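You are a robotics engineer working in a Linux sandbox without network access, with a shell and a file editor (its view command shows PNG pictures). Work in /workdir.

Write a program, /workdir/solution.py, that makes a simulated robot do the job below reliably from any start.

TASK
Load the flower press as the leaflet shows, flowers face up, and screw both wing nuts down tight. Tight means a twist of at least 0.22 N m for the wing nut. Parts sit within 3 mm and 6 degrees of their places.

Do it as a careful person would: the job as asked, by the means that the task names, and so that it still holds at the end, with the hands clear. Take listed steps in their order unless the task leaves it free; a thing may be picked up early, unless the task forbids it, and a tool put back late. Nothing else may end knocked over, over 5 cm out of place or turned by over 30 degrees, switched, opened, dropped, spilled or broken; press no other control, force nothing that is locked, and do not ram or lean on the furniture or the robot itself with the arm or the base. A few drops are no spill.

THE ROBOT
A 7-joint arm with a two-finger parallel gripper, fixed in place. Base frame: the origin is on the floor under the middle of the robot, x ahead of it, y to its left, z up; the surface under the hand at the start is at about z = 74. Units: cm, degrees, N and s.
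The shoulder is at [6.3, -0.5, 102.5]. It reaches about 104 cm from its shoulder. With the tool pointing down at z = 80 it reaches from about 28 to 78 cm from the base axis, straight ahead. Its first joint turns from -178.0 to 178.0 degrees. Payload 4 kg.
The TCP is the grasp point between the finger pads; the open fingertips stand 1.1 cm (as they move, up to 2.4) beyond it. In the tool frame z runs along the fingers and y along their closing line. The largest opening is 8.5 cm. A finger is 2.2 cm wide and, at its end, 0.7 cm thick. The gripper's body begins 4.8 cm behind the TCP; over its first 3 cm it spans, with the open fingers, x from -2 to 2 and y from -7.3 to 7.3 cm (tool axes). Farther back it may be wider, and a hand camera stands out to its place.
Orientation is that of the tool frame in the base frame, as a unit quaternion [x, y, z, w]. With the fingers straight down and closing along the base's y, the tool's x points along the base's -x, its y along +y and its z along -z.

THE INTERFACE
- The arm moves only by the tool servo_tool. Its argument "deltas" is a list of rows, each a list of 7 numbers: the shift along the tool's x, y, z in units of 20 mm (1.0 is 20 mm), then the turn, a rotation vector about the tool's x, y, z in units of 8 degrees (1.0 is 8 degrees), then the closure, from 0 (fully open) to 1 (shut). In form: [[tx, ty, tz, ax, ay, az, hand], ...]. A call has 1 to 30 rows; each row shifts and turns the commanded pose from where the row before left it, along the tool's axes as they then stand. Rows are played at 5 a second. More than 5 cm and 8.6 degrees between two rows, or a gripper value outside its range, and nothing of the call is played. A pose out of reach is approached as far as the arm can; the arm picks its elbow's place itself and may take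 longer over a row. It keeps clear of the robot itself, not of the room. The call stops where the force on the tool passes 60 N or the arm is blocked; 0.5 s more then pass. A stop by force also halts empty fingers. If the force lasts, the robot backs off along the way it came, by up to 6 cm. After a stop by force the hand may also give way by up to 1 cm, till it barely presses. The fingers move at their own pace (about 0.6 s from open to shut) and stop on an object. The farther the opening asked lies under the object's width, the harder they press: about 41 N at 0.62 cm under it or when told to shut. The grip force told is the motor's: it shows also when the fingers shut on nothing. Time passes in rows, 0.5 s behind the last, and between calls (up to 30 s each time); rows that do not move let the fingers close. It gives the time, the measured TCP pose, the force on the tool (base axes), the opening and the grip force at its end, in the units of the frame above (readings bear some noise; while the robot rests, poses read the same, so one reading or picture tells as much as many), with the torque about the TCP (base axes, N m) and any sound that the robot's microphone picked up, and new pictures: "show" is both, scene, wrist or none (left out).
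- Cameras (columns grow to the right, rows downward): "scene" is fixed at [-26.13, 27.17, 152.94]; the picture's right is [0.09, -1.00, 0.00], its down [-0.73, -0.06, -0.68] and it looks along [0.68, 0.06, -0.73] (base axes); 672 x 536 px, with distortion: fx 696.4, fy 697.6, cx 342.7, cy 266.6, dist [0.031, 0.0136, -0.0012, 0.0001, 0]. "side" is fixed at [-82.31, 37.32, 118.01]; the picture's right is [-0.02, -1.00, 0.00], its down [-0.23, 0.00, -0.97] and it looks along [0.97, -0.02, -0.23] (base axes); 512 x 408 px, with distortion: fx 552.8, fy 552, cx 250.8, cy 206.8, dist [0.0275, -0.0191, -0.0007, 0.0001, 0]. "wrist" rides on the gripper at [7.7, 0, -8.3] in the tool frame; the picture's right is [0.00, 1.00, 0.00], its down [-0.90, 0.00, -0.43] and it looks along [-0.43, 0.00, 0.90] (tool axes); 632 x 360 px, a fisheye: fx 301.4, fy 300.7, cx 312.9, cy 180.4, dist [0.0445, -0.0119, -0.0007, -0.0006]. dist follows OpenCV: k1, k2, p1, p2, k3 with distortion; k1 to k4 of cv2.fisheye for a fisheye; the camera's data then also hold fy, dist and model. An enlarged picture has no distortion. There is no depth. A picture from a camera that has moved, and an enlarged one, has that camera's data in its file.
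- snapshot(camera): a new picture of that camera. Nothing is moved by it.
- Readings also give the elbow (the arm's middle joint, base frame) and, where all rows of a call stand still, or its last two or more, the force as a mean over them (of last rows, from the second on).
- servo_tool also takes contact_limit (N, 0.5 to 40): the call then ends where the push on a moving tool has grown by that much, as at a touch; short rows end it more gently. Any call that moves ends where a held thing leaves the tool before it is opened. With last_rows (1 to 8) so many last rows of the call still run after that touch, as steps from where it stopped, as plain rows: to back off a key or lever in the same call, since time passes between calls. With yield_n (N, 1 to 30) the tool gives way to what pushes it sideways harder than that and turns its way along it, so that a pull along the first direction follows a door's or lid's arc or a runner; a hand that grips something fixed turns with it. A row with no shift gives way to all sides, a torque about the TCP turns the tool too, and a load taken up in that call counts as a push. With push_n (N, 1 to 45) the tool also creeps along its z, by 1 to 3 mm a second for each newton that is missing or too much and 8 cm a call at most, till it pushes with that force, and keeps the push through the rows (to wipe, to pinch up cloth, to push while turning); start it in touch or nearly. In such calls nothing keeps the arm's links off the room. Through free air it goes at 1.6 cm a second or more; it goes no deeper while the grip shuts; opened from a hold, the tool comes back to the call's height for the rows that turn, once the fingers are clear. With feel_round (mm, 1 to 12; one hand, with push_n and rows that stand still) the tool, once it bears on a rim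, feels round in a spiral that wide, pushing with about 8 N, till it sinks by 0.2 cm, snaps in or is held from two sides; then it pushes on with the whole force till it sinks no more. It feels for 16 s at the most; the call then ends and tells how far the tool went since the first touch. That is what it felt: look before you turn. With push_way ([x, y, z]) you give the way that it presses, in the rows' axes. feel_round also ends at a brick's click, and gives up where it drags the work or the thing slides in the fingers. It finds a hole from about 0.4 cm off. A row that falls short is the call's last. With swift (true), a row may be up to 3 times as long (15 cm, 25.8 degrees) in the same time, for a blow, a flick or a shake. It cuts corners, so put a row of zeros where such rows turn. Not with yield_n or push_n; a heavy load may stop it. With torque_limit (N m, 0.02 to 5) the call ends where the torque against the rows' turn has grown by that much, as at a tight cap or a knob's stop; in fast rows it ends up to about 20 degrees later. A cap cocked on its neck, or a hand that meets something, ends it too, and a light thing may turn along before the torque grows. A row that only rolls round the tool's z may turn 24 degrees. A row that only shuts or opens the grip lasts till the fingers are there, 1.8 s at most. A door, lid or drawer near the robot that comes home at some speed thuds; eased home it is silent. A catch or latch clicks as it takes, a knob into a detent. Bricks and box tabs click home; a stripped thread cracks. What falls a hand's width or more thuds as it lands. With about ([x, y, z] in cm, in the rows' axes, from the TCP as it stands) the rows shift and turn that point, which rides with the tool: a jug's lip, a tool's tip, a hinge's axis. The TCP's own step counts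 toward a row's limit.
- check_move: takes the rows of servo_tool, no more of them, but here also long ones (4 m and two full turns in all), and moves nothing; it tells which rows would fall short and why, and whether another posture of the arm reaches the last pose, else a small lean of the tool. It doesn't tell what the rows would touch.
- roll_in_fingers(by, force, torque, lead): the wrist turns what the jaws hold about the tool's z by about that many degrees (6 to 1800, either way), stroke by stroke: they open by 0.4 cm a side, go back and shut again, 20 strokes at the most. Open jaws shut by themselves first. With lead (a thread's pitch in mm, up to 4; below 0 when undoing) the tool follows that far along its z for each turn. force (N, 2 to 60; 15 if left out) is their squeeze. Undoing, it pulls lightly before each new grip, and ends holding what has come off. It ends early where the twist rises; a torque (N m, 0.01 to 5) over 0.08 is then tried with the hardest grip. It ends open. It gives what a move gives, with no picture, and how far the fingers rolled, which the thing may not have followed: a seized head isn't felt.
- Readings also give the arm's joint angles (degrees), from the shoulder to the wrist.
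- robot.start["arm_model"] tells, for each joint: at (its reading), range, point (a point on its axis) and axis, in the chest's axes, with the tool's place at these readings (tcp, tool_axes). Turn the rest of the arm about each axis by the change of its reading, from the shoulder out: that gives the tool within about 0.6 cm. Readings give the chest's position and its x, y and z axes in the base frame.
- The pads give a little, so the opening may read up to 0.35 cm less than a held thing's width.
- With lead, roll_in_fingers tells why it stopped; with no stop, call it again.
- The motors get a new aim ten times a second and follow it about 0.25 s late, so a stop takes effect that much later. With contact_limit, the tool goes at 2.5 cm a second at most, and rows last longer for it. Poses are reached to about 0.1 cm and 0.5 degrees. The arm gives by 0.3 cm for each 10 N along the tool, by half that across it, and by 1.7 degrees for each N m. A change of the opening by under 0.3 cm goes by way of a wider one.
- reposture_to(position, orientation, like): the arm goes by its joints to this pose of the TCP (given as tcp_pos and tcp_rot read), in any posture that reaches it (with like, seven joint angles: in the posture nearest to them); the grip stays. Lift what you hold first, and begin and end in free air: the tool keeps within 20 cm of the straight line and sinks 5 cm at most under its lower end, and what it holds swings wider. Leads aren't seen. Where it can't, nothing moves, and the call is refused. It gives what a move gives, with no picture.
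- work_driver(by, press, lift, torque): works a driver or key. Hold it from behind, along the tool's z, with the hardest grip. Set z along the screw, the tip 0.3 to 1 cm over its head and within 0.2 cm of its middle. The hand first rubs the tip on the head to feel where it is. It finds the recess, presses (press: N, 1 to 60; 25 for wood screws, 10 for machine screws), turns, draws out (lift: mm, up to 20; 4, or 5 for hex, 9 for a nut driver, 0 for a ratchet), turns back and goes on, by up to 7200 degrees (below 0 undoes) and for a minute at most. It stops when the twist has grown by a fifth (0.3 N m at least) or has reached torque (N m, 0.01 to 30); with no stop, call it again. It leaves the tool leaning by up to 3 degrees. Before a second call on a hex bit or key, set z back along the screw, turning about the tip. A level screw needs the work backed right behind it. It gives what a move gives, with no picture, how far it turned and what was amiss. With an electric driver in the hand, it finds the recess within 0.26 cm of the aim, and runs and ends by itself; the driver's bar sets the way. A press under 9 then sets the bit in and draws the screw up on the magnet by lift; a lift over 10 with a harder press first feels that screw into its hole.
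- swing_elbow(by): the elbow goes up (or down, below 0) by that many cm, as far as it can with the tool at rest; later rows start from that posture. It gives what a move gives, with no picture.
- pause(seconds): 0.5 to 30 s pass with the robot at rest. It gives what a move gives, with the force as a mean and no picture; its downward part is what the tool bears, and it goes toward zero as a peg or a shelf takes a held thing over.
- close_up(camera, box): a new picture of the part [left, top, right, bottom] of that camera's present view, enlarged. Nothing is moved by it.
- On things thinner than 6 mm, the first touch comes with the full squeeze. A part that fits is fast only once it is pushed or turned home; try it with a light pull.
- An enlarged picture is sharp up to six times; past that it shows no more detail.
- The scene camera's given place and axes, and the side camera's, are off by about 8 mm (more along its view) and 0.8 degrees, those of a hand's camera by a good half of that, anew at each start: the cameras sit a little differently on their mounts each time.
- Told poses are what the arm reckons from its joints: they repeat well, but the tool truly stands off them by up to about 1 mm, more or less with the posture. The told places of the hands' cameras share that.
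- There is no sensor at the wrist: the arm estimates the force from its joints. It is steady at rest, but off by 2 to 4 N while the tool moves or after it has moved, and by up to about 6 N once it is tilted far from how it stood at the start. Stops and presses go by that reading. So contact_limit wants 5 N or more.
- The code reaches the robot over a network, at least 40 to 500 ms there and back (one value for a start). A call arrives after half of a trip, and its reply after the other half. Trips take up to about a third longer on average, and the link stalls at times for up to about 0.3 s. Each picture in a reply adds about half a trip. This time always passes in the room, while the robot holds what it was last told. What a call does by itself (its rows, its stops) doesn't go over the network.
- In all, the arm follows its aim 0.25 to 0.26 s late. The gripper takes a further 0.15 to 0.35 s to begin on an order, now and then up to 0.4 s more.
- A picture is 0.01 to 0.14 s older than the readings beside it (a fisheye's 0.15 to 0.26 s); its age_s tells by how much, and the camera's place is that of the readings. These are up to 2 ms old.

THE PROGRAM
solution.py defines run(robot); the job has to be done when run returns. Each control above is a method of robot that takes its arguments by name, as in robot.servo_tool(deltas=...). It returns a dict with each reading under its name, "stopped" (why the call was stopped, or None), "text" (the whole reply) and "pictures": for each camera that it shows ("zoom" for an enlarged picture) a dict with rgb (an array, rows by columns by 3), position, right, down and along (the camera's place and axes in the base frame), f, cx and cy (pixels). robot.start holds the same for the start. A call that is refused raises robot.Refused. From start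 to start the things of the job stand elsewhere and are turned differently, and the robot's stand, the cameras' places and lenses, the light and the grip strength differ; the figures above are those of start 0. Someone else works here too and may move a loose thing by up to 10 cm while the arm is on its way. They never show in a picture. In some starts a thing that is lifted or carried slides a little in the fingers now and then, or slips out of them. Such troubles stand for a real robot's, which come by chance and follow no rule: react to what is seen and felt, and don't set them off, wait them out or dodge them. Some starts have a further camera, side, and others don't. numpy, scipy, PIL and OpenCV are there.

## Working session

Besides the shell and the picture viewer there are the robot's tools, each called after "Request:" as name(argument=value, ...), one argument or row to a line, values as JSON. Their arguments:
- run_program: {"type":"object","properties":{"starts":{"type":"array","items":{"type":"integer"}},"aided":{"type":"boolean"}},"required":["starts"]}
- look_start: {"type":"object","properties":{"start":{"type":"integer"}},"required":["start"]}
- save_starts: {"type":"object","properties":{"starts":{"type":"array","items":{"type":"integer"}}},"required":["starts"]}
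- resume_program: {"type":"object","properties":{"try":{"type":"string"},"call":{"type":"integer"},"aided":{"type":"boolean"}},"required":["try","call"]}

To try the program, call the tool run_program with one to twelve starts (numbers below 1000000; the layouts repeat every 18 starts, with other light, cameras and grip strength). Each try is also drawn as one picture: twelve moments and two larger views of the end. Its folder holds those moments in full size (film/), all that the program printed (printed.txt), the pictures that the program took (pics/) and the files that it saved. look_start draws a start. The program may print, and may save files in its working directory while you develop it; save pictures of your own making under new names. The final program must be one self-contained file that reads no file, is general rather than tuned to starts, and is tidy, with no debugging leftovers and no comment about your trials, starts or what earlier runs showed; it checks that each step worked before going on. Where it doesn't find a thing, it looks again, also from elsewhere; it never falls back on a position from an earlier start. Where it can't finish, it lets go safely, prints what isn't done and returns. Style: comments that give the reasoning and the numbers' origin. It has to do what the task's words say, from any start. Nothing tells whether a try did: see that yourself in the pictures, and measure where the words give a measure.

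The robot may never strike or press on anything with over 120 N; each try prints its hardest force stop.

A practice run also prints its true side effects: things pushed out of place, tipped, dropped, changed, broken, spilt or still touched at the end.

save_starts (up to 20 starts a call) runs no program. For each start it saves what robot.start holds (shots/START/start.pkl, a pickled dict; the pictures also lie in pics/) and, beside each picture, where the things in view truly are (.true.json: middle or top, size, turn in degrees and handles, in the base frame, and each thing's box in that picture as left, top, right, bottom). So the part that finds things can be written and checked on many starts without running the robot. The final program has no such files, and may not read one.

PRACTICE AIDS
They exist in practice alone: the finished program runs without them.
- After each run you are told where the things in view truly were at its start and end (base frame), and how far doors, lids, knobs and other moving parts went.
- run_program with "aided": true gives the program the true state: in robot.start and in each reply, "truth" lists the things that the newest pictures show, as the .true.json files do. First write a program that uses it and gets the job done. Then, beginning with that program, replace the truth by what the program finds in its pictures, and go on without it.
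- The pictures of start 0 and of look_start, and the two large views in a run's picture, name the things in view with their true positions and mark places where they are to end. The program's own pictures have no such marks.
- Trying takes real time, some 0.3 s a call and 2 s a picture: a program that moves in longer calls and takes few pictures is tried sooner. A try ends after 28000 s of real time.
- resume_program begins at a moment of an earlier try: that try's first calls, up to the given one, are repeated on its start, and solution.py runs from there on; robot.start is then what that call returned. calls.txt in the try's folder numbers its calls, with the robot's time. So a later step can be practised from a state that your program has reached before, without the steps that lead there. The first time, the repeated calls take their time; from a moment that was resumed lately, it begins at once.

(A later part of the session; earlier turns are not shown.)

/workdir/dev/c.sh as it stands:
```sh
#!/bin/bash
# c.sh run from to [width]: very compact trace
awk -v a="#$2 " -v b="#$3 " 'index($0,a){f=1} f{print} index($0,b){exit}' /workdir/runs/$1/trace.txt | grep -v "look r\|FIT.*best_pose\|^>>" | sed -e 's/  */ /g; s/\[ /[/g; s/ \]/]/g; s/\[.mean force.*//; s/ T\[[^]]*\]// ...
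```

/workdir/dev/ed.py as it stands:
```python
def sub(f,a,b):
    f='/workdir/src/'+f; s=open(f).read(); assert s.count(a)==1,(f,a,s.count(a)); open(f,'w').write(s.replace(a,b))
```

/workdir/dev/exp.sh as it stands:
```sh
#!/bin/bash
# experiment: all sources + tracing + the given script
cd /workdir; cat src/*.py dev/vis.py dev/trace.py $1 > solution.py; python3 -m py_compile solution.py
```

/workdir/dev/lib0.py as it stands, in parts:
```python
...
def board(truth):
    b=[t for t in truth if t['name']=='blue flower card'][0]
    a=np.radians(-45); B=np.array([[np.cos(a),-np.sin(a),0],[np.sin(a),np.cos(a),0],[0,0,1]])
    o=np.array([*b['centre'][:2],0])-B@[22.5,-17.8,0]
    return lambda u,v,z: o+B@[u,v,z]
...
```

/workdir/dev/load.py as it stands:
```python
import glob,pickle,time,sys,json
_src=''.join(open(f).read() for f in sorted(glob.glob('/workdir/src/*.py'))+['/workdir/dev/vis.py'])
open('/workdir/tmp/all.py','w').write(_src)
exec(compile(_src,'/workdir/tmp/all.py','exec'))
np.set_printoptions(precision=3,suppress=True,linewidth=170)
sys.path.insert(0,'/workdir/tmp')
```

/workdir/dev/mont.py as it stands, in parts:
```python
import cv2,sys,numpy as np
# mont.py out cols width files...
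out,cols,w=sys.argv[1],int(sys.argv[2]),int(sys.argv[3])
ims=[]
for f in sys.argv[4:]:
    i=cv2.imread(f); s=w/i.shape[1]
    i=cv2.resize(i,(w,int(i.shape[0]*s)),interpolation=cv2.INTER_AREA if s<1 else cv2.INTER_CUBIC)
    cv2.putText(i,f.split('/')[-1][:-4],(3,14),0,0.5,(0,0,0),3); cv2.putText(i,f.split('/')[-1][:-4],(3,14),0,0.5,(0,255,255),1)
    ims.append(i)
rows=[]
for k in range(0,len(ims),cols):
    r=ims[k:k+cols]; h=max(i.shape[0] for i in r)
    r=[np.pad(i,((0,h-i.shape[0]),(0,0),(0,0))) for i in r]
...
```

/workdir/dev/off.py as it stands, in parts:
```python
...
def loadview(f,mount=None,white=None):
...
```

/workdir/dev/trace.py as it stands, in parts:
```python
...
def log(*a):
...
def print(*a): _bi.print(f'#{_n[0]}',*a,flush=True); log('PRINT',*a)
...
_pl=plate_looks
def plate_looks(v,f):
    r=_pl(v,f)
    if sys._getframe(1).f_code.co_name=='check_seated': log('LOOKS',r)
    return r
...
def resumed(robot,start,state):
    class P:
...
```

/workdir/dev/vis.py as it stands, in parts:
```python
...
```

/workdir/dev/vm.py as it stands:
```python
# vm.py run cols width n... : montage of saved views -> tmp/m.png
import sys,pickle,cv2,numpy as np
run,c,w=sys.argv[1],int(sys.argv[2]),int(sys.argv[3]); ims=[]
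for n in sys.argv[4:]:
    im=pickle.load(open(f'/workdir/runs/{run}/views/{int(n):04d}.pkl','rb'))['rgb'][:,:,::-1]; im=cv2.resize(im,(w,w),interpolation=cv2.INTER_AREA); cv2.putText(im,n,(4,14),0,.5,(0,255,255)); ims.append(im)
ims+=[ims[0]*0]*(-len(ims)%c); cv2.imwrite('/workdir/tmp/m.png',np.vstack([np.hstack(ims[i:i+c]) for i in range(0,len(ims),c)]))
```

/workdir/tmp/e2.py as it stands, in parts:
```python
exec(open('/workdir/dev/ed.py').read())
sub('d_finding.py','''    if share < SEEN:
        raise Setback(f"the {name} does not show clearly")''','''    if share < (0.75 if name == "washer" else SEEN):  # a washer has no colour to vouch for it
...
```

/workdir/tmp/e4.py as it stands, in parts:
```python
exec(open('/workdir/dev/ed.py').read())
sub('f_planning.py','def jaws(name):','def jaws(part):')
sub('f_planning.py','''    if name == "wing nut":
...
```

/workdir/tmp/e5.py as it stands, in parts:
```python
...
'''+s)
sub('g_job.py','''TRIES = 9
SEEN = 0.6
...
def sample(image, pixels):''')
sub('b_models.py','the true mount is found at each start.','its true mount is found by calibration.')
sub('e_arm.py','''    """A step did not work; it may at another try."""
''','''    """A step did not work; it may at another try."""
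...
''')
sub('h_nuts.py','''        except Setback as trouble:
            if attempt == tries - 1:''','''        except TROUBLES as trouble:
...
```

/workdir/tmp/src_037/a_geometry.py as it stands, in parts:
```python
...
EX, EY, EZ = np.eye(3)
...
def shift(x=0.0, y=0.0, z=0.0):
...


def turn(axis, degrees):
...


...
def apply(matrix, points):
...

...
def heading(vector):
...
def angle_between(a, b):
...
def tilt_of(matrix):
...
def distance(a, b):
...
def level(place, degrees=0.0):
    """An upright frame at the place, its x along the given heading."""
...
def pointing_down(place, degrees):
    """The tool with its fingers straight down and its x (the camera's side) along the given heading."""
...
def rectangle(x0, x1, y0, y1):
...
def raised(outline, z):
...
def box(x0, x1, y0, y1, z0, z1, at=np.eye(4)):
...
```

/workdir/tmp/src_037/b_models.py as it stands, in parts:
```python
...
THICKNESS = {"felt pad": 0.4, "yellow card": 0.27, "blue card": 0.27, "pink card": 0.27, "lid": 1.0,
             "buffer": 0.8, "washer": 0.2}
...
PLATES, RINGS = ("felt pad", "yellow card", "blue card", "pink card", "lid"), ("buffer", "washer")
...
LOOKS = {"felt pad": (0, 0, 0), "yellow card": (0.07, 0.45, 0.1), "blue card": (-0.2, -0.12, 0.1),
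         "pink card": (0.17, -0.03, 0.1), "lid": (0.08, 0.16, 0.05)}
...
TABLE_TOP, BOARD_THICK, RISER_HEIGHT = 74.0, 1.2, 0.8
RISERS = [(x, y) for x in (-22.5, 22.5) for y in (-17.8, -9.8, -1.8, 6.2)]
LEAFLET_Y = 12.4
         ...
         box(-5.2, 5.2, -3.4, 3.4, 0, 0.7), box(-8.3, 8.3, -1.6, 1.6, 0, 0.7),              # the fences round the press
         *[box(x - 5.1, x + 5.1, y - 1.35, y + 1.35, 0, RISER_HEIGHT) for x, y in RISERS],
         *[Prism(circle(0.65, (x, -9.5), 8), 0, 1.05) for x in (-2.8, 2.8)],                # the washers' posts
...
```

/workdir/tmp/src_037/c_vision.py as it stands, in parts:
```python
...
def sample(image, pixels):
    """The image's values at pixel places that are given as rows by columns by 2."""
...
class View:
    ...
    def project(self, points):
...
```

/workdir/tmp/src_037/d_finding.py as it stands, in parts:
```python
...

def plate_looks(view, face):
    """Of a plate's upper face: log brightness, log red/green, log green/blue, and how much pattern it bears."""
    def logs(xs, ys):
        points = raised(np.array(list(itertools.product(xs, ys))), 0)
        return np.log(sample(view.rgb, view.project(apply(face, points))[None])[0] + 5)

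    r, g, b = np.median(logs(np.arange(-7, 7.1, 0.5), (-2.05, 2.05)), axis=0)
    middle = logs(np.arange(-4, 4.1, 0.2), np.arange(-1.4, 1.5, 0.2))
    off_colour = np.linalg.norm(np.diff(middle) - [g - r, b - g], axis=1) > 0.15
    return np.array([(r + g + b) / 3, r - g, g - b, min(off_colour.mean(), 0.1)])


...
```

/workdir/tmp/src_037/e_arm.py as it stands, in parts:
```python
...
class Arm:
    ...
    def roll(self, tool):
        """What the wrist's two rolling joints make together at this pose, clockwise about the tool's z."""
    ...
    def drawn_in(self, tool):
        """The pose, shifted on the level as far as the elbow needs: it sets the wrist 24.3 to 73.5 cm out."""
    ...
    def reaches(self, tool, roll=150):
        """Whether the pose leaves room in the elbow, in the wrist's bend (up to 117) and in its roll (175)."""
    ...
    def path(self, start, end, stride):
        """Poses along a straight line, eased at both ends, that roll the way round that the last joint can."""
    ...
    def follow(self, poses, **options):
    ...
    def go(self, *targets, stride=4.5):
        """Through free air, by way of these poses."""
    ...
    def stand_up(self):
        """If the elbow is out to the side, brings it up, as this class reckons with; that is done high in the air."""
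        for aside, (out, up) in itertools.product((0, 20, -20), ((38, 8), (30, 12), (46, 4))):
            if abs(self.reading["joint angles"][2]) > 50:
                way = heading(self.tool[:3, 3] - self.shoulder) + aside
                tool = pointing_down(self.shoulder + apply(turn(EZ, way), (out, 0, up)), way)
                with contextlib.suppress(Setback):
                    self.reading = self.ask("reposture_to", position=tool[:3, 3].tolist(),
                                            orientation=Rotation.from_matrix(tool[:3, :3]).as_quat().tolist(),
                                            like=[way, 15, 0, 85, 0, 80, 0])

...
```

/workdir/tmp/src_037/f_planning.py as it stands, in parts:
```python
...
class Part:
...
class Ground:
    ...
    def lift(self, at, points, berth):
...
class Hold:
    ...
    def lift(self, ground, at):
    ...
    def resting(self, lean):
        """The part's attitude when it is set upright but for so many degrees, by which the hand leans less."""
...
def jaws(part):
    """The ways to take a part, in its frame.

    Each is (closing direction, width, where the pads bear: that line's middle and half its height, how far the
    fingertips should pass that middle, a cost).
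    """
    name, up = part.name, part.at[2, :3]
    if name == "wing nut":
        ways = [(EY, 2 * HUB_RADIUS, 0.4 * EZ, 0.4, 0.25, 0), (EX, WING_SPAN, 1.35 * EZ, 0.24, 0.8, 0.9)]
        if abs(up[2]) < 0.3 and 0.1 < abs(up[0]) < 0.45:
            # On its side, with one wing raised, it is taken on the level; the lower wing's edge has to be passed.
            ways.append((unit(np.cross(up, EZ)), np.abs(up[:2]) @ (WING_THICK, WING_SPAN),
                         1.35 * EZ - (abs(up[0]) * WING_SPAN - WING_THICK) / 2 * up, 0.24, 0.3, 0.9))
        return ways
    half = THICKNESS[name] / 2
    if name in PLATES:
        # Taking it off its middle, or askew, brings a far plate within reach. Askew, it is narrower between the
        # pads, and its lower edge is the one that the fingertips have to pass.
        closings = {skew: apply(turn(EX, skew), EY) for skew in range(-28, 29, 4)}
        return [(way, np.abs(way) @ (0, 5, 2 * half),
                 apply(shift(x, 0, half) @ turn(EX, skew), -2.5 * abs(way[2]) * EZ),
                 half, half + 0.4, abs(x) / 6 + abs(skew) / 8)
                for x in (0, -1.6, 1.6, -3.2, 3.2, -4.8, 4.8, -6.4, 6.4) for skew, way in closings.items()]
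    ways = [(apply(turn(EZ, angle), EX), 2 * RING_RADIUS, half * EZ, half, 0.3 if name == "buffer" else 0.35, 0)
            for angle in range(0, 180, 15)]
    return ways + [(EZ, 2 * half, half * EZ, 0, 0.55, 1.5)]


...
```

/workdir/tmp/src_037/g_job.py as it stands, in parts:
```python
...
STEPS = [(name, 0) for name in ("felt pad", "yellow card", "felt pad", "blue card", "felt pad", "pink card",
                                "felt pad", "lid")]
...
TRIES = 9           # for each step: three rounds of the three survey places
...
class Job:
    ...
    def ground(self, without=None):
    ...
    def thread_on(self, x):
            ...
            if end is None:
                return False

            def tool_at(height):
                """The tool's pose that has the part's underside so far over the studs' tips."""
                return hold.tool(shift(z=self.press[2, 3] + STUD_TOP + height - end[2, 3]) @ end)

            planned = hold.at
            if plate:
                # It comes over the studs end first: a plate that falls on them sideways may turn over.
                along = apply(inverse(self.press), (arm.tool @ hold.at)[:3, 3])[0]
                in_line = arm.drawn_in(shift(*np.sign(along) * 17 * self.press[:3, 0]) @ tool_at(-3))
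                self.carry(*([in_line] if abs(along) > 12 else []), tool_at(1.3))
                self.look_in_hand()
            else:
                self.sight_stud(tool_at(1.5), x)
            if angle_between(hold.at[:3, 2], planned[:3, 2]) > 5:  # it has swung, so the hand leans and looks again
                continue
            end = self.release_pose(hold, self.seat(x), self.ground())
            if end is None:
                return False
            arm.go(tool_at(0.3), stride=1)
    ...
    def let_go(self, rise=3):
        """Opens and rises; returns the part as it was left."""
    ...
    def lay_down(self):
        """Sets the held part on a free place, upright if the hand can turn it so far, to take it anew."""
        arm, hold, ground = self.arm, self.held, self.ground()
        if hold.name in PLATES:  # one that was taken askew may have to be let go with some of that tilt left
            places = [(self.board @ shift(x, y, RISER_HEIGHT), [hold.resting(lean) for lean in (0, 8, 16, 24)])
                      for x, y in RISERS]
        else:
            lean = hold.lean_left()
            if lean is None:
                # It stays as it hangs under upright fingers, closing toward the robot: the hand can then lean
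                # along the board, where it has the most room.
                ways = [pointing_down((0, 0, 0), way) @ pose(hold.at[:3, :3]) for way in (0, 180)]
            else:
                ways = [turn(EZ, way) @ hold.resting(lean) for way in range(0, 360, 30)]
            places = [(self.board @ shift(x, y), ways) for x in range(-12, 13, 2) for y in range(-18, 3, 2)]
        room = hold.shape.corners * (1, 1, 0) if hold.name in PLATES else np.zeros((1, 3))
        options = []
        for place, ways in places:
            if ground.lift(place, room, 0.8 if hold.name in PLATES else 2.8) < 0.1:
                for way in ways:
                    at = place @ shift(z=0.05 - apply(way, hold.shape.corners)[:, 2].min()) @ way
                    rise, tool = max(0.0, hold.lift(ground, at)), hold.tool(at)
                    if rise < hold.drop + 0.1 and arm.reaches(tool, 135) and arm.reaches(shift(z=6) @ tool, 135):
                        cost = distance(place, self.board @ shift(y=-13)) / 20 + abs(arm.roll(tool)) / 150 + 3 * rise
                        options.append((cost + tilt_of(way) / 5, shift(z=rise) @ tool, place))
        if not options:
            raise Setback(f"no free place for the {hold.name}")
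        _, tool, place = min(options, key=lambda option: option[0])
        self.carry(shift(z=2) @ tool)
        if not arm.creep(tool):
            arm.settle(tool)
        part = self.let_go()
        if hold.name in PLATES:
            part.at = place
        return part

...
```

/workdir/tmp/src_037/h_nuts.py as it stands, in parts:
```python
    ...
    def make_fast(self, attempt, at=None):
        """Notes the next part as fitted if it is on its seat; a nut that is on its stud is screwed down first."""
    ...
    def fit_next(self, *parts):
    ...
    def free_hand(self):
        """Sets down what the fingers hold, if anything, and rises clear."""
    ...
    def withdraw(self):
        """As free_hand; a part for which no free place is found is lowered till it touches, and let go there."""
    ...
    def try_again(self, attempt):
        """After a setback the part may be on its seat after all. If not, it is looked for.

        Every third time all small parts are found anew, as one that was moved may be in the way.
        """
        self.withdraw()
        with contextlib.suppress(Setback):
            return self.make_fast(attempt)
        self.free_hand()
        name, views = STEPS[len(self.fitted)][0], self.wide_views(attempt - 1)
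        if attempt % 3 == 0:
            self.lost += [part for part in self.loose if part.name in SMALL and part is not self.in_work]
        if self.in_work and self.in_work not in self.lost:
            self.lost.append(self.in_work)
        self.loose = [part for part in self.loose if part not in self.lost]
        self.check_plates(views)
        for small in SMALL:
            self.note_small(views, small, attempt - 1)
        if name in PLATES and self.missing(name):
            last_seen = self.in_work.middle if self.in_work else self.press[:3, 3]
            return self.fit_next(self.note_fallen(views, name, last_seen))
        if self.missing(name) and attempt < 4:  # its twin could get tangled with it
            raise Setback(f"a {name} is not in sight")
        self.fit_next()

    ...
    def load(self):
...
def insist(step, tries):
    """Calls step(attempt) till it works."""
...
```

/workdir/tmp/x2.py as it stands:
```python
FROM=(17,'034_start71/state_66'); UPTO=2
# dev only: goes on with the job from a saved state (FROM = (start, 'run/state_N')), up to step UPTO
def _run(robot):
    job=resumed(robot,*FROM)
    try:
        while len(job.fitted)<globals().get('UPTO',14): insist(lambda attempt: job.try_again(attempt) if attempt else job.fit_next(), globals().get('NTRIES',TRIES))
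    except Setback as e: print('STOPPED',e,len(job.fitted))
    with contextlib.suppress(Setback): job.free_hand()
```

View /workdir/tmp/m.png

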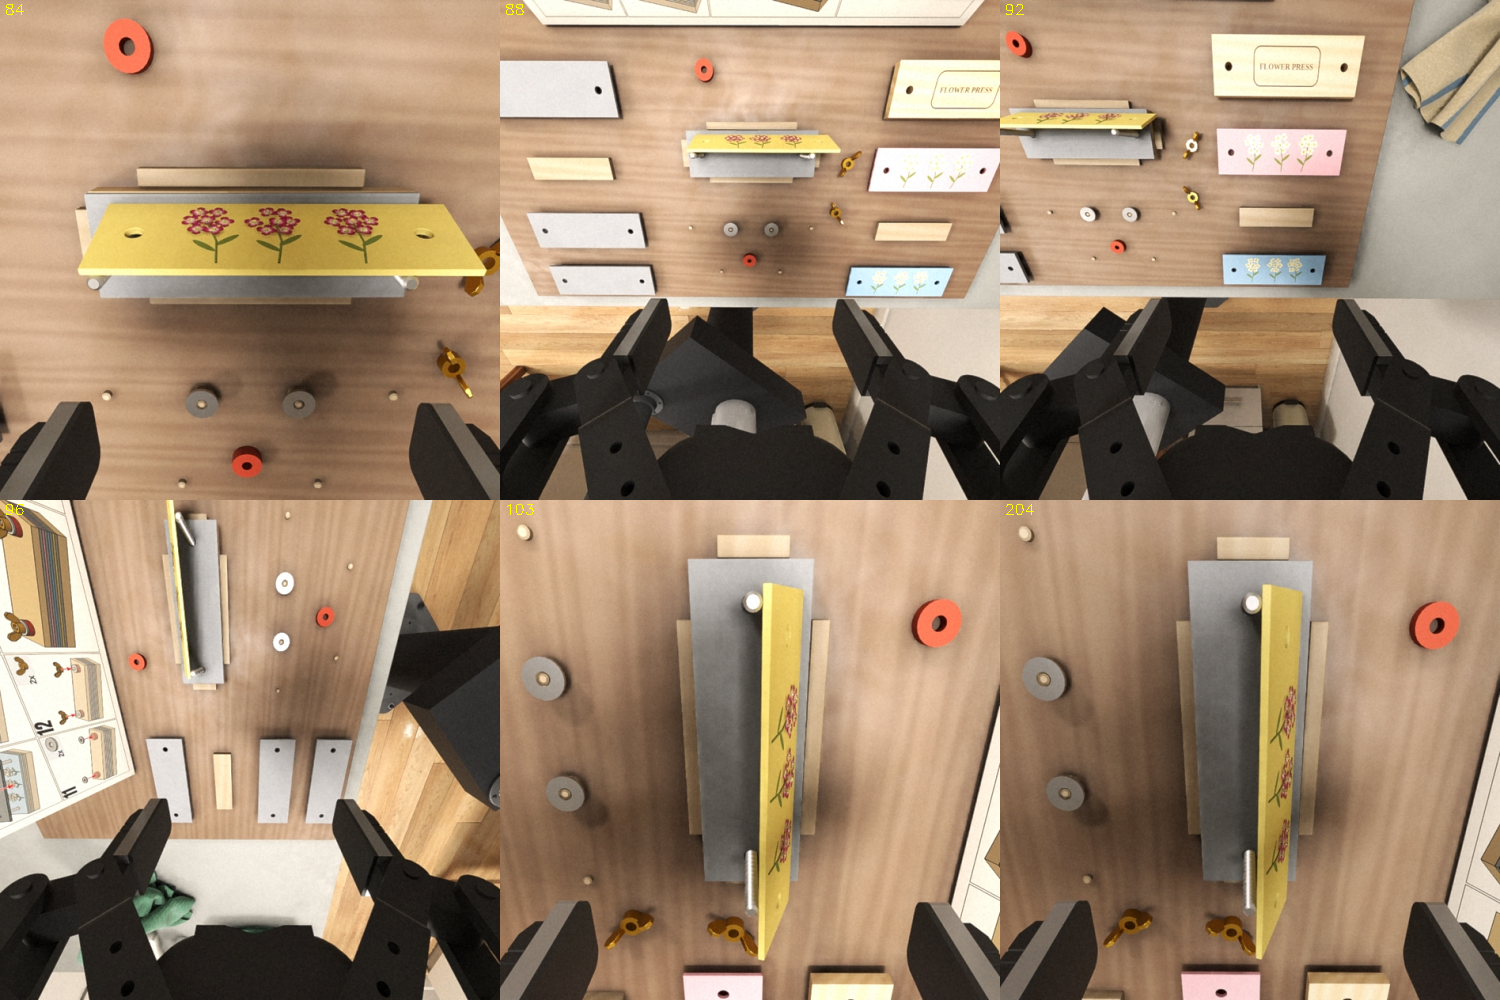

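```bash
cd /workdir && cat > tmp/t4.py <<'EOF'
# colours of the quarters of the border in all saved seat checks of plates
exec(open('/workdir/dev/off.py').read())
import re
from multiprocessing import Pool
cv2.setNumThreads(1)
def one(run):
    L=open(f'/workdir/runs/{run}/trace.txt').read().split('\n'); out=[]; n=0
    states=sorted(int(f.split('_')[-1][:-4]) for f in glob.glob(f'/workdir/runs/{run}/state_*'))
    for i,l in enumerate(L):
        m=re.match(r'\s+#(\d+) look',l)
        if m: n=int(m.group(1))
        m=re.match(r'FIT \d+ check_seated (felt pad|\w+ card|lid) share ([\d.]+) at \[(.*?)\] yaw (\S+) tilt (\S+) moved \[(.*?)\]',l)
        if not m: continue
        ok=not any(x.startswith('!! check_seated') for x in L[i+1:i+3]); name=m.group(1)
        s=[k for k in states if k<=n][-1]; d=pickle.load(open(f'/workdir/runs/{run}/state_{s}.pkl','rb'))
        under=d['fitted'][-1][0] if d['fitted'] else 'lid'
        if under==name: under=[x for x,_ in STEPS if x!=name][0] if name=='felt pad' else 'felt pad'
        v=loadview(f'/workdir/runs/{run}/views/{n:04d}.pkl'); p=np.array(m.group(3).split(),float)
        face=d['board']@level(p+[0,0,THICKNESS[name]],float(m.group(4)))
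        a,b=np.array(LOOKS[name][:2]),np.array(LOOKS[under][:2]); q=[]
        for xs in (np.arange(-7,0,.5),np.arange(.5,7.1,.5)):
            for y in (-2.05,2.05):
                r,g,bl=np.median(np.log(sample(v.rgb,v.project(apply(face,raised(np.array([(x,y) for x in xs]),0)))[None])[0]+5),axis=0)
                q.append((np.array([r-g,g-bl])-b)@(a-b)/((a-b)@(a-b)))
        out.append((run,n,name,ok,float(m.group(2)),float(m.group(6).split()[2]),np.round(q,2)))
    return out
runs=[r.split('/')[-1] for r in sorted(glob.glob('/workdir/runs/03[347]_*'))]
with Pool(2) as P: R=sum(P.map(one,runs),[])
for name in PLATES:
    G=[r for r in R if r[2]==name and r[3] and r[0]!='037_start62']
    print(name,len(G),'share',np.percentile([r[4] for r in G],[0,5,50]).round(2),'dz',np.percentile([r[5] for r in G],[0,5,50,100]).round(2),'minq',np.percentile([r[6].min() for r in G],[0,5,50]).round(2),'spread',np.percentile([np.ptp(r[6]) for r in G],[50,95,100]).round(2))
for r in R:
    if (r[0]=='037_start62' and r[1]<210) or (r[3] and r[6].min()<.35 and r[0]!='037_start62'): print(r)
EOF
python3 tmp/t4.py
```

```text
felt pad 140 share [0.76 0.82 0.89] dz [-0.08 -0.04  0.02  0.19] minq [0.89 0.9  0.95] spread [0.06 0.1  0.13]
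yellow card 35 share [0.78 0.82 0.89] dz [-0.04 -0.02  0.02  0.07] minq [0.56 0.74 1.05] spread [0.43 0.74 0.96]
blue card 35 share [0.73 0.86 0.91] dz [-0.04 -0.01  0.03  0.08] minq [0.46 0.54 0.84] spread [0.28 0.52 0.62]
pink card 35 share [0.86 0.87 0.92] dz [-0.03 -0.01  0.03  0.08] minq [0.   0.71 1.19] spread [0.61 1.09 1.94]
lid 34 share [0.7  0.86 0.93] dz [-0.07 -0.06 -0.01  0.06] minq [-0.06  0.69  1.06] spread [1.   1.47 2.29]
('033_start57', 181, 'pink card', True, 0.95, 0.064, array([1.63, 0.  , 1.94, 1.25]))
('033_start57', 220, 'lid', True, 0.93, 0.02, array([ 1.76, -0.06,  2.23,  1.19]))
('037_start62', 71, 'felt pad', True, 0.87, -0.04, array([0.96, 1.  , 0.93, 0.97]))
('037_start62', 84, 'yellow card', False, 0.56, -0.206, array([0.04, 0.68, 0.05, 0.79]))
('037_start62', 103, 'yellow card', False, 0.88, -0.236, array([0.03, 1.27, 0.11, 1.1 ]))
('037_start62', 122, 'yellow card', False, 0.84, -0.254, array([0.07, 1.27, 0.1 , 1.04]))
('037_start62', 166, 'yellow card', False, 0.85, -0.266, array([0.03, 1.27, 0.1 , 1.04]))
('037_start62', 185, 'yellow card', False, 0.64, -0.17, array([0.02, 0.44, 0.09, 0.83]))
('037_start62', 204, 'yellow card', True, 0.78, -0.124, array([0.04, 0.89, 0.09, 0.93]))
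```

```bash
cd /workdir && cat > tmp/e.py <<'EOF'
import sys; sys.path.insert(0,'/workdir/dev')
from ed import sub
sub('d_finding.py','''def plate_looks(view, face):
    """Of a plate's upper face: log brightness, log red/green, log green/blue, and how much pattern it bears."""
''','''def plate_looks(view, face, sides=(-1, 1)):
    """Of a plate's upper face: log brightness, red/green and green/blue along its sides, and its share of pattern."""
''')
sub('d_finding.py','np.arange(-7, 7.1, 0.5), (-2.05, 2.05))','np.arange(-7, 7.1, 0.5), 2.05 * np.array(sides))')
sub('g_job.py','''        if plate:
            under = self.fitted[-1].name if self.fitted else "lid"  # the base is of the lid's wood
            looks = plate_looks(view, face)[1:]
            right = np.linalg.norm(looks - LOOKS[name]) < np.linalg.norm(looks - LOOKS[under])
            right &= name == "lid" or (looks[2] > 0.02) == (name != "felt pad")  # glare bleaches cards, but not flowers
''','''        if plate:  # along both sides, as one that leans on the studs covers one of them
            under = self.fitted[-1].name if self.fitted else "lid"  # the base is of the lid's wood
            looks = np.array([plate_looks(view, face, [side])[1:] for side in (-1, 1)])
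            right = all(np.linalg.norm(looks - LOOKS[name], axis=1) < np.linalg.norm(looks - LOOKS[under], axis=1))
            right &= name == "lid" or (looks[:, 2].min() > 0.02) == (name != "felt pad")  # glare spares the flowers
''')
# steep plates
sub('f_planning.py','''        return [(way, np.abs(way) @ (0, 5, 2 * half),
                 apply(shift(x, 0, half) @ turn(EX, skew), -2.5 * abs(way[2]) * EZ),
                 half, half + 0.4, abs(x) / 6 + abs(skew) / 8)
                for x in (0, -1.6, 1.6, -3.2, 3.2, -4.8, 4.8, -6.4, 6.4) for skew, way in closings.items()]
''','''        places = (0, -1.6, 1.6, -3.2, 3.2, -4.8, 4.8, -6.4, 6.4)
        ways = [(way, np.abs(way) @ (0, 5, 2 * half),
                 apply(shift(x, 0, half) @ turn(EX, skew), -2.5 * abs(way[2]) * EZ),
                 half, half + 0.4, abs(x) / 6 + abs(skew) / 8) for x in places for skew, way in closings.items()]
        # One that stands on a long edge is pinched at the other.
        return ways + [(EZ, 2 * half, np.array([x, 2.5 * np.sign(up[1]), half]), 0, 1.2, abs(x) / 6 + 1)
                       for x in places if abs(up[1]) > 0.75]
''')
sub('g_job.py','''        if hold.name in PLATES:  # one that was taken askew may have to be let go with some of that tilt left
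            places = [(self.board @ shift(x, y, RISER_HEIGHT), [hold.resting(lean) for lean in (0, 8, 16, 24)])
                      for x, y in RISERS]
''','''        if hold.name in PLATES:  # let go at a slant on a riser's edge, it tips down onto the riser
            ways, support = [hold.resting(lean) for lean in range(0, 49, 8)], raised(rectangle(*RISER), 0)
            places = [self.board @ level((x, y, RISER_HEIGHT), way) for x, y in RISERS for way in (0, 180)]
''')
sub('g_job.py','''            places = [(self.board @ shift(x, y), ways) for x in range(-12, 13, 2) for y in range(-18, 3, 2)]
''','''            support = hold.shape.corners
            places = [self.board @ shift(x, y) for x in range(-12, 13, 2) for y in range(-18, 3, 2)]
''')
sub('g_job.py','''        for place, ways in places:
            if ground.lift(place, room, 0.8 if hold.name in PLATES else 2.8) < 0.1:
                for way in ways:
                    at = place @ shift(z=0.05 - apply(way, hold.shape.corners)[:, 2].min()) @ way
                    rise, tool = max(0.0, hold.lift(ground, at)), hold.tool(at)
                    if rise < hold.drop + 0.1 and arm.reaches(tool, 135) and arm.reaches(shift(z=6) @ tool, 135):
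                        cost = distance(place, self.board @ shift(y=-13)) / 20 + abs(arm.roll(tool)) / 150 + 3 * rise
                        options.append((cost + tilt_of(way) / 5, shift(z=rise) @ tool, place))
''','''        for place in places:
            if ground.lift(place, room, 0.8 if hold.name in PLATES else 2.8) < 0.1:
                for way in ways:
                    at = place @ shift(z=0.05 - apply(way, support)[:, 2].min()) @ way
                    rise, tool = max(0.0, hold.lift(ground, at)), hold.tool(at)
                    if rise < hold.drop + 0.1 and arm.reaches(tool, 135) and arm.reaches(shift(z=6) @ tool, 135):
                        cost = (distance(place, self.board @ shift(y=-13)) / 20 + abs(arm.roll(tool)) / 150 + 3 * rise
                                + tilt_of(way) / 5 + angle_between(place[:3, 0], self.board[:3, 0]) / 60)
                        options.append((cost, shift(z=rise) @ tool, place))
''')
sub('g_job.py','''        part = self.let_go()
        if hold.name in PLATES:
            part.at = place
''','''        part = self.let_go(0)
        arm.go(arm.drawn_in(arm.tool @ shift(z=-3)), stride=1)  # along the fingers, as one may be under the part
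        if hold.name in PLATES:
            part.at = place
''')
sub('b_models.py','''RISERS = [(x, y)''','''RISER = (-5.1, 5.1, -1.35, 1.35)  # the outline of each of the blocks that the plates wait on
RISERS = [(x, y)''')
sub('b_models.py','box(x - 5.1, x + 5.1, y - 1.35, y + 1.35, 0, RISER_HEIGHT)','box(*RISER, 0, RISER_HEIGHT, shift(x, y))')
# flipped wrist
sub('e_arm.py','''        """If the elbow is out to the side, brings it up, as this class reckons with; that is done high in the air."""
        for aside, (out, up) in itertools.product((0, 20, -20), ((38, 8), (30, 12), (46, 4))):
            if abs(self.reading["joint angles"][2]) > 50:
                way = heading(self.tool[:3, 3] - self.shoulder) + aside
                tool = pointing_down(self.shoulder + apply(turn(EZ, way), (out, 0, up)), way)
                with contextlib.suppress(Setback):
''','''        """Takes the posture that this class reckons with, if the elbow is out to the side or the wrist bent backward.

        The tool may swing widely as the posture changes, so it first rises over the leaflet's top.
        """
        for aside, (out, up) in itertools.product((0, 20, -20), ((38, 8), (30, 12), (46, 4))):
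            if abs(self.reading["joint angles"][2]) > 50 or self.reading["joint angles"][5] < 0:
                way = heading(self.tool[:3, 3] - self.shoulder) + aside
                tool = pointing_down(self.shoulder + apply(turn(EZ, way), (out, 0, up)), way)
                if self.tool[2, 3] < self.shoulder[2] - 3:
                    start, way_up = self.tool, tool[:3, 3] - self.tool[:3, 3]
                    self.follow([shift(*share * way_up) @ start for share in np.linspace(0.05, 1, 20)])
                with contextlib.suppress(Setback):
''')
sub('h_nuts.py','''        self.withdraw()
        with contextlib.suppress(Setback):
            return self.make_fast(attempt)
''','''        self.withdraw()
        self.arm.stand_up()
        with contextlib.suppress(Setback):
            return self.make_fast(attempt)
''')
EOF
python3 tmp/e.py; awk 'length>120{print FILENAME": "FNR}' src/*.py; grep -n "^def rectangle" -A3 src/a_geometry.py; grep -n "^def box" -A3 src/*.py; sed -i 's/^def plate_looks(v,f):/def plate_looks(v,f,*a):/; s/    r=_pl(v,f)/    r=_pl(v,f,*a)/; s/if sys._getframe(1).f_code.co_name==.check_seated.: log(.LOOKS.,r)/if a: log("LOOKS",r)/' dev/trace.py; grep -n "def plate_looks" -A3 dev/trace.py
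python3 - <<'EOF'
s=open('/workdir/tmp/t4.py').read()
a=s.index("        a,b=np.array"); b=s.index("    return out")
s=s[:a]+'''        looks=np.array([plate_looks(v,face,[side])[1:] for side in (-1,1)])
        right=all(np.linalg.norm(looks-LOOKS[name],axis=1)<np.linalg.norm(looks-LOOKS[under],axis=1)) and (name=='lid' or (looks[:,2].min()>.02)==(name!='felt pad'))
        if right!=ok: out.append((run,n,name,ok,right,looks.round(2).tolist()))
'''+s[b:s.index("for name in PLATES:")]+"for r in R: print(r)\n"
open('/workdir/tmp/t5.py','w').write(s)
EOF
python3 tmp/t5.py
```

```text
97:def rectangle(x0, x1, y0, y1):
98-    return np.array([[x0, y0], [x1, y0], [x1, y1], [x0, y1]], float)
99-
100-
src/a_geometry.py:150:def box(x0, x1, y0, y1, z0, z1, at=np.eye(4)):
src/a_geometry.py-151-    return Prism(rectangle(x0, x1, y0, y1), z0, z1, at)
src/a_geometry.py-152-
src/a_geometry.py-153-
62:def plate_looks(v,f,*a):
63-    r=_pl(v,f,*a)
64-    if a: log("LOOKS",r)
65-    return r
('033_start57', 181, 'pink card', True, False, [[0.33, -0.0, 0.1], [0.05, -0.02, 0.1]])
('033_start57', 220, 'lid', True, False, [[0.17, 0.34, 0.1], [-0.02, 0.08, 0.1]])
('034_start68', 203, 'felt pad', False, np.True_, [[-0.03, -0.02, 0.0], [0.1, 0.05, 0.0]])
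('037_start62', 204, 'yellow card', True, False, [[0.02, 0.04, 0.1], [0.14, 0.38, 0.1]])
('037_start62', 691, 'lid', False, True, [[0.16, 0.34, 0.1], [0.04, 0.15, 0.1]])
('037_start62', 695, 'lid', False, True, [[0.15, 0.27, 0.1], [0.08, 0.17, 0.1]])
('037_start62', 730, 'lid', False, True, [[0.15, 0.31, 0.1], [-0.01, 0.12, 0.1]])
('037_start62', 734, 'lid', False, True, [[0.16, 0.32, 0.1], [0.03, 0.15, 0.1]])
('037_start62', 770, 'lid', False, True, [[0.17, 0.31, 0.1], [-0.01, 0.15, 0.1]])
('037_start62', 774, 'lid', False, True, [[0.16, 0.32, 0.08], [0.08, 0.14, 0.1]])
('037_start62', 843, 'lid', False, True, [[0.16, 0.33, 0.1], [0.09, 0.15, 0.1]])
('037_start62', 847, 'lid', False, True, [[0.16, 0.31, 0.07], [0.03, 0.14, 0.1]])
('037_start62', 886, 'lid', False, True, [[0.16, 0.32, 0.1], [-0.01, 0.13, 0.1]])
('037_start62', 890, 'lid', False, True, [[0.14, 0.25, 0.1], [0.07, 0.18, 0.1]])
('037_start62', 930, 'lid', False, True, [[0.18, 0.33, 0.1], [0.02, 0.15, 0.1]])
('037_start62', 990, 'lid', False, True, [[0.16, 0.31, 0.05], [0.03, 0.15, 0.1]])
('037_start62', 994, 'lid', False, True, [[0.16, 0.33, 0.1], [0.03, 0.14, 0.1]])
('037_start62', 1043, 'lid', False, True, [[0.15, 0.32, 0.1], [0.06, 0.13, 0.1]])
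('037_start62', 1047, 'lid', False, True, [[0.16, 0.31, 0.1], [-0.01, 0.13, 0.1]])
('037_start62', 1084, 'lid', False, True, [[0.16, 0.3, 0.05], [0.01, 0.14, 0.1]])
```

```bash
cd /workdir && cat > tmp/e.py <<'EOF'
import sys; sys.path.insert(0,'/workdir/dev')
from ed import sub
sub('g_job.py','''        if plate:  # along both sides, as one that leans on the studs covers one of them
            under = self.fitted[-1].name if self.fitted else "lid"  # the base is of the lid's wood
            looks = np.array([plate_looks(view, face, [side])[1:] for side in (-1, 1)])
''','''        if plate:
            under = self.fitted[-1].name if self.fitted else "lid"  # the base is of the lid's wood
            # After a slip it may lean on the studs and cover one side only, so each side is then judged by itself.
            looks = np.array([plate_looks(view, face, sides)[1:] for sides in ([[-1], [1]] if attempt else [[-1, 1]])])
''')
sub('d_finding.py','def plate_looks(view, face, sides=(-1, 1)):','def plate_looks(view, face, sides=(-1, 1)):')
EOF
python3 tmp/e.py; awk 'length>120{print FILENAME": "FNR}' src/*.py; ls runs/037_start62/state_* | head -30 | tr '\n' ' '; (echo "FROM=(8,'037_start62/state_71'); UPTO=2"; cat > /dev/null; cat dev/cont.py) < /dev/null > tmp/x2.py
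cat > dev/cont2.py <<'EOF'
# dev only: as cont.py, but begins with the recovery; the part in work was last at AT (board frame)
def _run(robot):
    job=resumed(robot,*FROM); name=STEPS[len(job.fitted)][0]
    part=min([p for p in job.loose if p.name==name],key=lambda p:np.linalg.norm(p.middle-job.press[:3,3])); job.loose.remove(part)
    job.in_work=Part(name,job.board@shift(*AT)); first=True
    try:
        while len(job.fitted)<UPTO:
            insist(lambda attempt: job.try_again(attempt+first) if attempt+first else job.fit_next(), globals().get('NTRIES',TRIES)); first=False
    except Setback as e: print('STOPPED',e,len(job.fitted))
    with contextlib.suppress(Setback): job.free_hand()
EOF
(echo "FROM=(8,'037_start62/state_71'); UPTO=2; AT=(0,0,7); NTRIES=4"; cat dev/cont2.py) > tmp/x2.py; dev/exp.sh tmp/x2.py
```

```text
runs/037_start62/state_100.pkl runs/037_start62/state_1010.pkl runs/037_start62/state_1063.pkl runs/037_start62/state_119.pkl runs/037_start62/state_162.pkl runs/037_start62/state_182.pkl runs/037_start62/state_201.pkl runs/037_start62/state_204.pkl runs/037_start62/state_269.pkl runs/037_start62/state_333.pkl runs/037_start62/state_419.pkl runs/037_start62/state_46.pkl runs/037_start62/state_477.pkl runs/037_start62/state_540.pkl runs/037_start62/state_582.pkl runs/037_start62/state_606.pkl runs/037_start62/state_629.pkl runs/037_start62/state_649.pkl runs/037_start62/state_671.pkl runs/037_start62/state_71.pkl runs/037_start62/state_711.pkl runs/037_start62/state_750.pkl runs/037_start62/state_814.pkl runs/037_start62/state_863.pkl runs/037_start62/state_906.pkl runs/037_start62/state_971.pkl 
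```

Request:
resume_program(
  try="037_start62",
  call=82,
)

```text
start 62: the program ran to its end; ended at 330 s after 54 calls; force stops 0; side effects: none; picture: runs/038_start62/film.png
truly, at the start (base frame, cm): felt pad middle [17.8, 39.0, 76.2], turned -45.0 degrees; yellow flower card middle [55.3, 12.9, 76.1], turned -45.0 degrees; felt pad middle [23.5, 44.7, 76.2], turned -45.0 degrees; blue flower card middle [49.6, 7.2, 76.1], turned -45.0 degrees; felt pad middle [29.1, 50.3, 76.2], turned -45.0 degrees; pink flower card middle [61.0, 18.5, 76.1], turned -45.0 degrees; felt pad middle [34.8, 56.0, 76.2], turned -45.0 degrees; press lid middle [66.6, 24.2, 76.5], turned -45.0 degrees; rubber buffer middle [36.0, 25.7, 75.6], turned 16.0 degrees; washer middle [37.6, 31.0, 76.2], turned 135.0 degrees; rubber buffer middle [48.4, 45.0, 75.6], turned 128.0 degrees; washer middle [41.6, 27.0, 76.2], turned 135.0 degrees; wing nut middle [49.3, 22.6, 76.1], turned 77.0 degrees; wing nut middle [54.0, 26.5, 76.1], turned 11.0 degrees; press base middle [46.3, 35.7, 78.5], turned -45.0 degrees; press board middle [49.9, 39.2, 75.1], turned -45.0 degrees
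truly, at the end (base frame, cm): felt pad middle [17.8, 39.0, 76.2], turned -45.0 degrees; yellow flower card middle [46.3, 35.6, 77.1], turned -45.0 degrees; felt pad middle [23.4, 44.7, 76.2], turned -45.0 degrees; blue flower card middle [49.6, 7.2, 76.1], turned -45.0 degrees; felt pad middle [46.3, 35.6, 76.8], turned -45.0 degrees; pink flower card middle [61.0, 18.5, 76.1], turned -45.0 degrees; felt pad middle [34.8, 56.0, 76.2], turned -45.0 degrees; press lid middle [66.6, 24.2, 76.5], turned -45.0 degrees; rubber buffer middle [36.0, 25.7, 75.6], turned 16.0 degrees; washer middle [37.6, 31.0, 76.2], turned 135.0 degrees; rubber buffer middle [48.4, 45.0, 75.6], turned 128.0 degrees; washer middle [41.6, 27.0, 76.2], turned 135.0 degrees; wing nut middle [49.3, 22.6, 76.1], turned 77.0 degrees; wing nut middle [54.0, 26.5, 76.1], turned 11.0 degrees; press base middle [46.3, 35.6, 78.5], turned -45.0 degrees; press board middle [49.9, 39.2, 75.1], turned -45.0 degrees
#54 end cpu 33
```

```bash
cd /workdir && dev/c.sh 038_start62 18 54 170 | grep -v "gap 8.5\|settle" | head -40; ls runs/038_start62/views | tr '\n' ' '
```

```text
GRASP yellow card w 0.27 open 1.37 tool [1.16 0.02 7.79] yaw 179.95 tilt 162.59 roll -95 in hand [0.00 -0.13 3.70] yaw -180.00 tilt 90.00 next 4.0
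 #21 grip n=1 p[30.02, 43.37, 98.09] F[-0.3, 0.0, -0.5] gap 1.37 0.0 
 #22 follow n=10 p[46.57, 34.32, 85.68] F[1.2, -0.7, 0.3] gap 1.37 0.0 
FIT 3 take yellow card share 0.99 at [1.12 1.08 4.23] yaw 0.05 tilt 72.66 moved [0.02 0.08 0.01] [-0.1 -0.1 -0.1]
FIT 4 take yellow card share 0.99 at [1.12 1.08 4.23] yaw 0.03 tilt 72.66 moved [0.04 0.00 -0.07] [-0.1 -0.1 -0.2]
 #24 follow n=11 {'contact_limit': 7} p[47.13, 34.85, 83.07] F[0.8, 1.0, 0.3] gap 1.37 0.0 
 #28 grip n=1 p[47.19, 34.93, 82.9] F[0.5, 1.5, -0.3] gap 0.29 21.4 
 #29 follow n=5 p[47.15, 34.91, 84.39] F[-1.0, 0.6, -0.1] gap 0.29 21.0 
 #30 follow n=18 p[27.08, 48.14, 81.01] F[-1.0, 0.5, 0.2] gap 0.29 20.9 
 #31 follow n=10 {'contact_limit': 7} p[26.94, 48.12, 78.96] F[-0.6, 0.6, 0.8] gap 0.29 21.0 
 #32 grip n=1 p[26.94, 48.13, 78.97] F[-0.5, 0.6, 0.4] gap 1.4 0.1 
 #33 follow n=8 p[25.15, 46.29, 80.57] F[-1.3, -0.1, 0.3] gap 1.4 0.0 
GRASP yellow card w 5.00 open 6.10 tool [-22.5 -1.8 2.49] yaw 180.00 tilt 180.00 roll -70 in hand [0. -0. 1.69] yaw -180.00 tilt 180.00 next 0.0
 #34 grip n=1 p[25.16, 46.31, 80.6] F[-1.0, -0.3, 1.5] gap 6.12 0.1 
 #35 follow n=14 p[29.16, 50.24, 80.56] F[-1.1, -1.5, -0.2] gap 6.16 0.0 
FIT 5 take yellow card share 0.31 at [-22.54 -1.77 0.84] yaw 0.39 tilt 0.05 moved [-0.01 0.05 0.04] [-0.1 -0. 0.4]
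FIT 6 take yellow card share 0.98 at [-22.54 -1.51 0.81] yaw 0.41 tilt 0.30 moved [0.01 -0.01 -0.05] [-0.2 -0.2 0.4]
 #37 follow n=12 {'contact_limit': 7} p[29.34, 50.54, 77.77] F[-0.7, -0.6, 0.9] gap 6.16 0.1 
 #39 grip n=1 p[29.3, 50.51, 77.58] F[-0.2, -0.2, 0.5] gap 5.0 2.7 
 #40 follow n=5 p[29.28, 50.49, 79.07] F[0.1, -0.9, -1.6] gap 5.0 3.0 
 #41 follow n=19 p[46.36, 35.63, 84.81] F[-1.0, 1.1, -1.4] gap 5.0 2.4 
FIT 7 look_in_hand yellow card share 0.98 at [0.07 0.07 8.08] yaw 0.35 tilt 1.66 moved [0.06 0.00 0.03] [1.7 -0.4 0.]
 #43 follow n=5 p[46.36, 35.48, 83.7] F[-1.2, 0.3, 0.9] gap 5.0 2.9 
 #46 follow n=11 {'contact_limit': 6} p[46.36, 35.59, 82.44] F[-0.7, -0.4, 1.0] gap 5.0 3.3 
FIT 8 look_in_hand yellow card share 0.95 at [0.10 -0.02 5.74] yaw 0.37 tilt 0.29 moved [-0.00 -0.01 0.04] [0.2 0. 0.]
 #48 follow n=13 {'contact_limit': 7} p[46.31, 35.48, 79.24] F[0.2, 0.7, 0.8] gap 5.0 2.4 
 #49 grip n=1 p[46.31, 35.48, 79.24] F[-0.7, -0.3, 1.0] gap 6.16 0.0 
 #50 follow n=7 p[46.28, 35.52, 82.19] F[-0.2, -0.5, -0.8] gap 6.16 0.1 
FIT 9 check_seated other share 0.65 at [0.11 -0.02 -0.00] yaw 0.33 tilt 0.00 moved [0.02 0.02 0.] [0. 0. 0.3]
FIT 10 check_seated yellow card share 0.91 at [0.10 -0.06 1.80] yaw -0.06 tilt 0.29 moved [-0.03 -0.01 0.01] [0.1 -0.3 -0.4]
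LOOKS [5.34 0.02 0.51 0.1]
0004.pkl 0008.pkl 0010.pkl 0012.pkl 0014.pkl 0016.pkl 0018.pkl 0020.pkl 0023.pkl 0036.pkl 0042.pkl 0047.pkl 0053.pkl 
```

```bash
cd /workdir && ls runs/037_start82/state_4*; (echo "FROM=(10,'037_start82/state_424'); UPTO=14; AT=(-6.2,-22.6,-0.6); NTRIES=6"; cat dev/cont2.py) > tmp/x2.py; dev/exp.sh tmp/x2.py
```

```text
runs/037_start82/state_424.pkl
runs/037_start82/state_46.pkl
```

Request:
resume_program(
  try="037_start82",
  call=431,
)

```text
start 82: the program ran to its end; ended at 1346 s after 150 calls; force stops 0; side effects: none; picture: runs/039_start82/film.png
truly, at the start (base frame, cm): felt pad middle [17.8, 53.2, 76.2], turned -45.0 degrees; yellow flower card middle [55.3, 27.0, 76.1], turned -45.0 degrees; felt pad middle [23.5, 58.8, 76.2], turned -45.0 degrees; blue flower card middle [49.6, 21.4, 76.1], turned -45.0 degrees; felt pad middle [29.1, 64.5, 76.2], turned -45.0 degrees; pink flower card middle [61.0, 32.7, 76.1], turned -45.0 degrees; felt pad middle [34.8, 70.1, 76.2], turned -45.0 degrees; press lid middle [66.6, 38.3, 76.5], turned -45.0 degrees; rubber buffer middle [40.0, 37.2, 75.6], turned 58.0 degrees; washer middle [37.6, 45.1, 76.2], turned 135.0 degrees; rubber buffer middle [35.9, 48.4, 75.6], turned -167.0 degrees; washer middle [41.6, 41.2, 76.2], turned 135.0 degrees; wing nut middle [39.5, 26.4, 76.1], turned -109.0 degrees; wing nut middle [25.2, 38.0, 74.5], turned -67.0 degrees; press base middle [46.3, 49.9, 78.5], turned -45.0 degrees; press board middle [49.9, 53.4, 75.1], turned -45.0 degrees
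truly, at the end (base frame, cm): felt pad middle [46.3, 49.8, 78.9], turned -45.0 degrees; yellow flower card middle [46.3, 49.9, 77.1], turned -44.0 degrees; felt pad middle [46.3, 49.9, 78.2], turned -44.0 degrees; blue flower card middle [46.3, 49.9, 77.8], turned -44.0 degrees; felt pad middle [46.4, 49.9, 76.8], turned -45.0 degrees; pink flower card middle [46.3, 49.8, 78.5], turned -45.0 degrees; felt pad middle [46.4, 49.9, 77.5], turned -44.0 degrees; press lid middle [46.3, 49.8, 79.6], turned -45.0 degrees; rubber buffer middle [50.6, 45.7, 80.5], turned 67.0 degrees; washer middle [42.1, 54.0, 81.0], turned 121.0 degrees; rubber buffer middle [42.1, 54.0, 80.5], turned -158.0 degrees; washer middle [50.6, 45.7, 81.0], turned 143.0 degrees; wing nut middle [42.2, 54.0, 82.0], turned -42.0 degrees; wing nut middle [25.3, 38.8, 74.6], turned -80.0 degrees; press base middle [46.4, 49.9, 78.5], turned -45.0 degrees; press board middle [49.9, 53.4, 75.1], turned -45.0 degrees
#26 Trying again: there was no room to take the wing nut.
#50 Trying again: there was no room to take the wing nut.
#74 Trying again: there was no room to take the wing nut.
#99 Trying again: there was no room to take the wing nut.
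#125 Trying again: there was no room to take the wing nut.
#149 STOPPED there was no room to take the wing nut 13
#150 end cpu 34
```

```bash
cd /workdir && dev/c.sh 039_start82 1 27 250 | grep -v "settle" | grep -v "n=16" | head -24; grep -o "j\[[^]]*\]" runs/039_start82/trace.txt | head -8 | tr '\n' ' '; python3 dev/vm.py 037_start82 2 500 427 2>&1 | tail -1; cp tmp/m.png tmp/m1.png;  ls runs/039_start82/views | head -12 | tr '\n' ' '; python3 dev/vm.py 039_start82 2 500 24 26; python3 dev/mont.py tmp/m2.png 1 1000 tmp/m1.png tmp/m.png
```

```text
 #1 run n= {'seconds': 0.5} p[21.69, 37.11, 89.91] F[0.7, 2.4, -1.2] gap 2.11 0.1 
 #2 follow n=23 p[21.33, 36.24, 98.46] F[0.0, 2.5, -2.7] gap 4.52 0.1 ["out of reach, approached as far as the arm can: row 9 (row 9: the arm would meet the robot's body; short by 0.8 cm and 0.0 degrees)"]
 #3 try_again n= {'position': [20.80, 35.00, 110.48], 'orientation': [0.83, 0.55, 3.38e-17, 5.10e-17], 'like': [np.float64(67.07), 15, 0, 85, 0, 80, 0]} p[20.78, 34.99, 110.46] F[-0.6, 1.0, -0.4] gap 4.52 0.1 
 #4 grip n=1 p[20.77, 35.0, 110.45] F[-0.5, 0.7, 0.1] gap 8.5 0.1 
 #5 follow n=13 p[49.27, 44.51, 88.82] F[-0.7, -0.9, -0.9] gap 8.5 0.1 
 #7 follow n=6 p[49.25, 44.49, 91.36] F[-0.8, 0.3, -1.3] gap 8.5 0.0 
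 #8 grip n=1 p[49.25, 44.49, 91.35] F[-0.7, 0.7, -1.2] gap 8.5 0.2 
 #9 follow n=7 p[41.39, 44.92, 98.09] F[0.0, 0.4, -0.3] gap 8.5 0.0 
 #17 follow n=11 p[34.27, 53.31, 98.17] F[0.5, -0.2, -0.8] gap 8.5 0.0 
 #23 follow n=11 p[26.06, 33.26, 83.02] F[-0.8, 0.0, -1.3] gap 8.5 0.1 
 #25 follow n=5 p[30.96, 38.29, 82.88] F[-0.5, 0.3, -1.6] gap 8.5 0.0 
GRASP none [-6.50 -21.80 -0.40] yaw -35.04 tilt 97.94
!! take: there was no room to take the wing nut
!! fit_next: there was no room to take the wing nut
!! try_again: there was no room to take the wing nut
PRINT Trying again: there was no room to take the wing nut.
 #27 follow n=9 p[30.91, 38.25, 90.06] F[0.5, -1.3, -2.0] gap 8.5 0.1 
j[-16, 142, -80, -65, -1] j[-73, 138, -93, -92, 21] j[-2, 86, 0, 85, 0] j[-2, 86, 0, 85, 0] j[6, 58, -5, 72, 4] j[6, 56, -5, 75, 3] j[6, 56, -5, 75, 3] j[6, 63, -4, 79, -4] 0006.pkl 0010.pkl 0012.pkl 0014.pkl 0016.pkl 0018.pkl 0020.pkl 0022.pkl 0024.pkl 0026.pkl 0030.pkl 0034.pkl 
```

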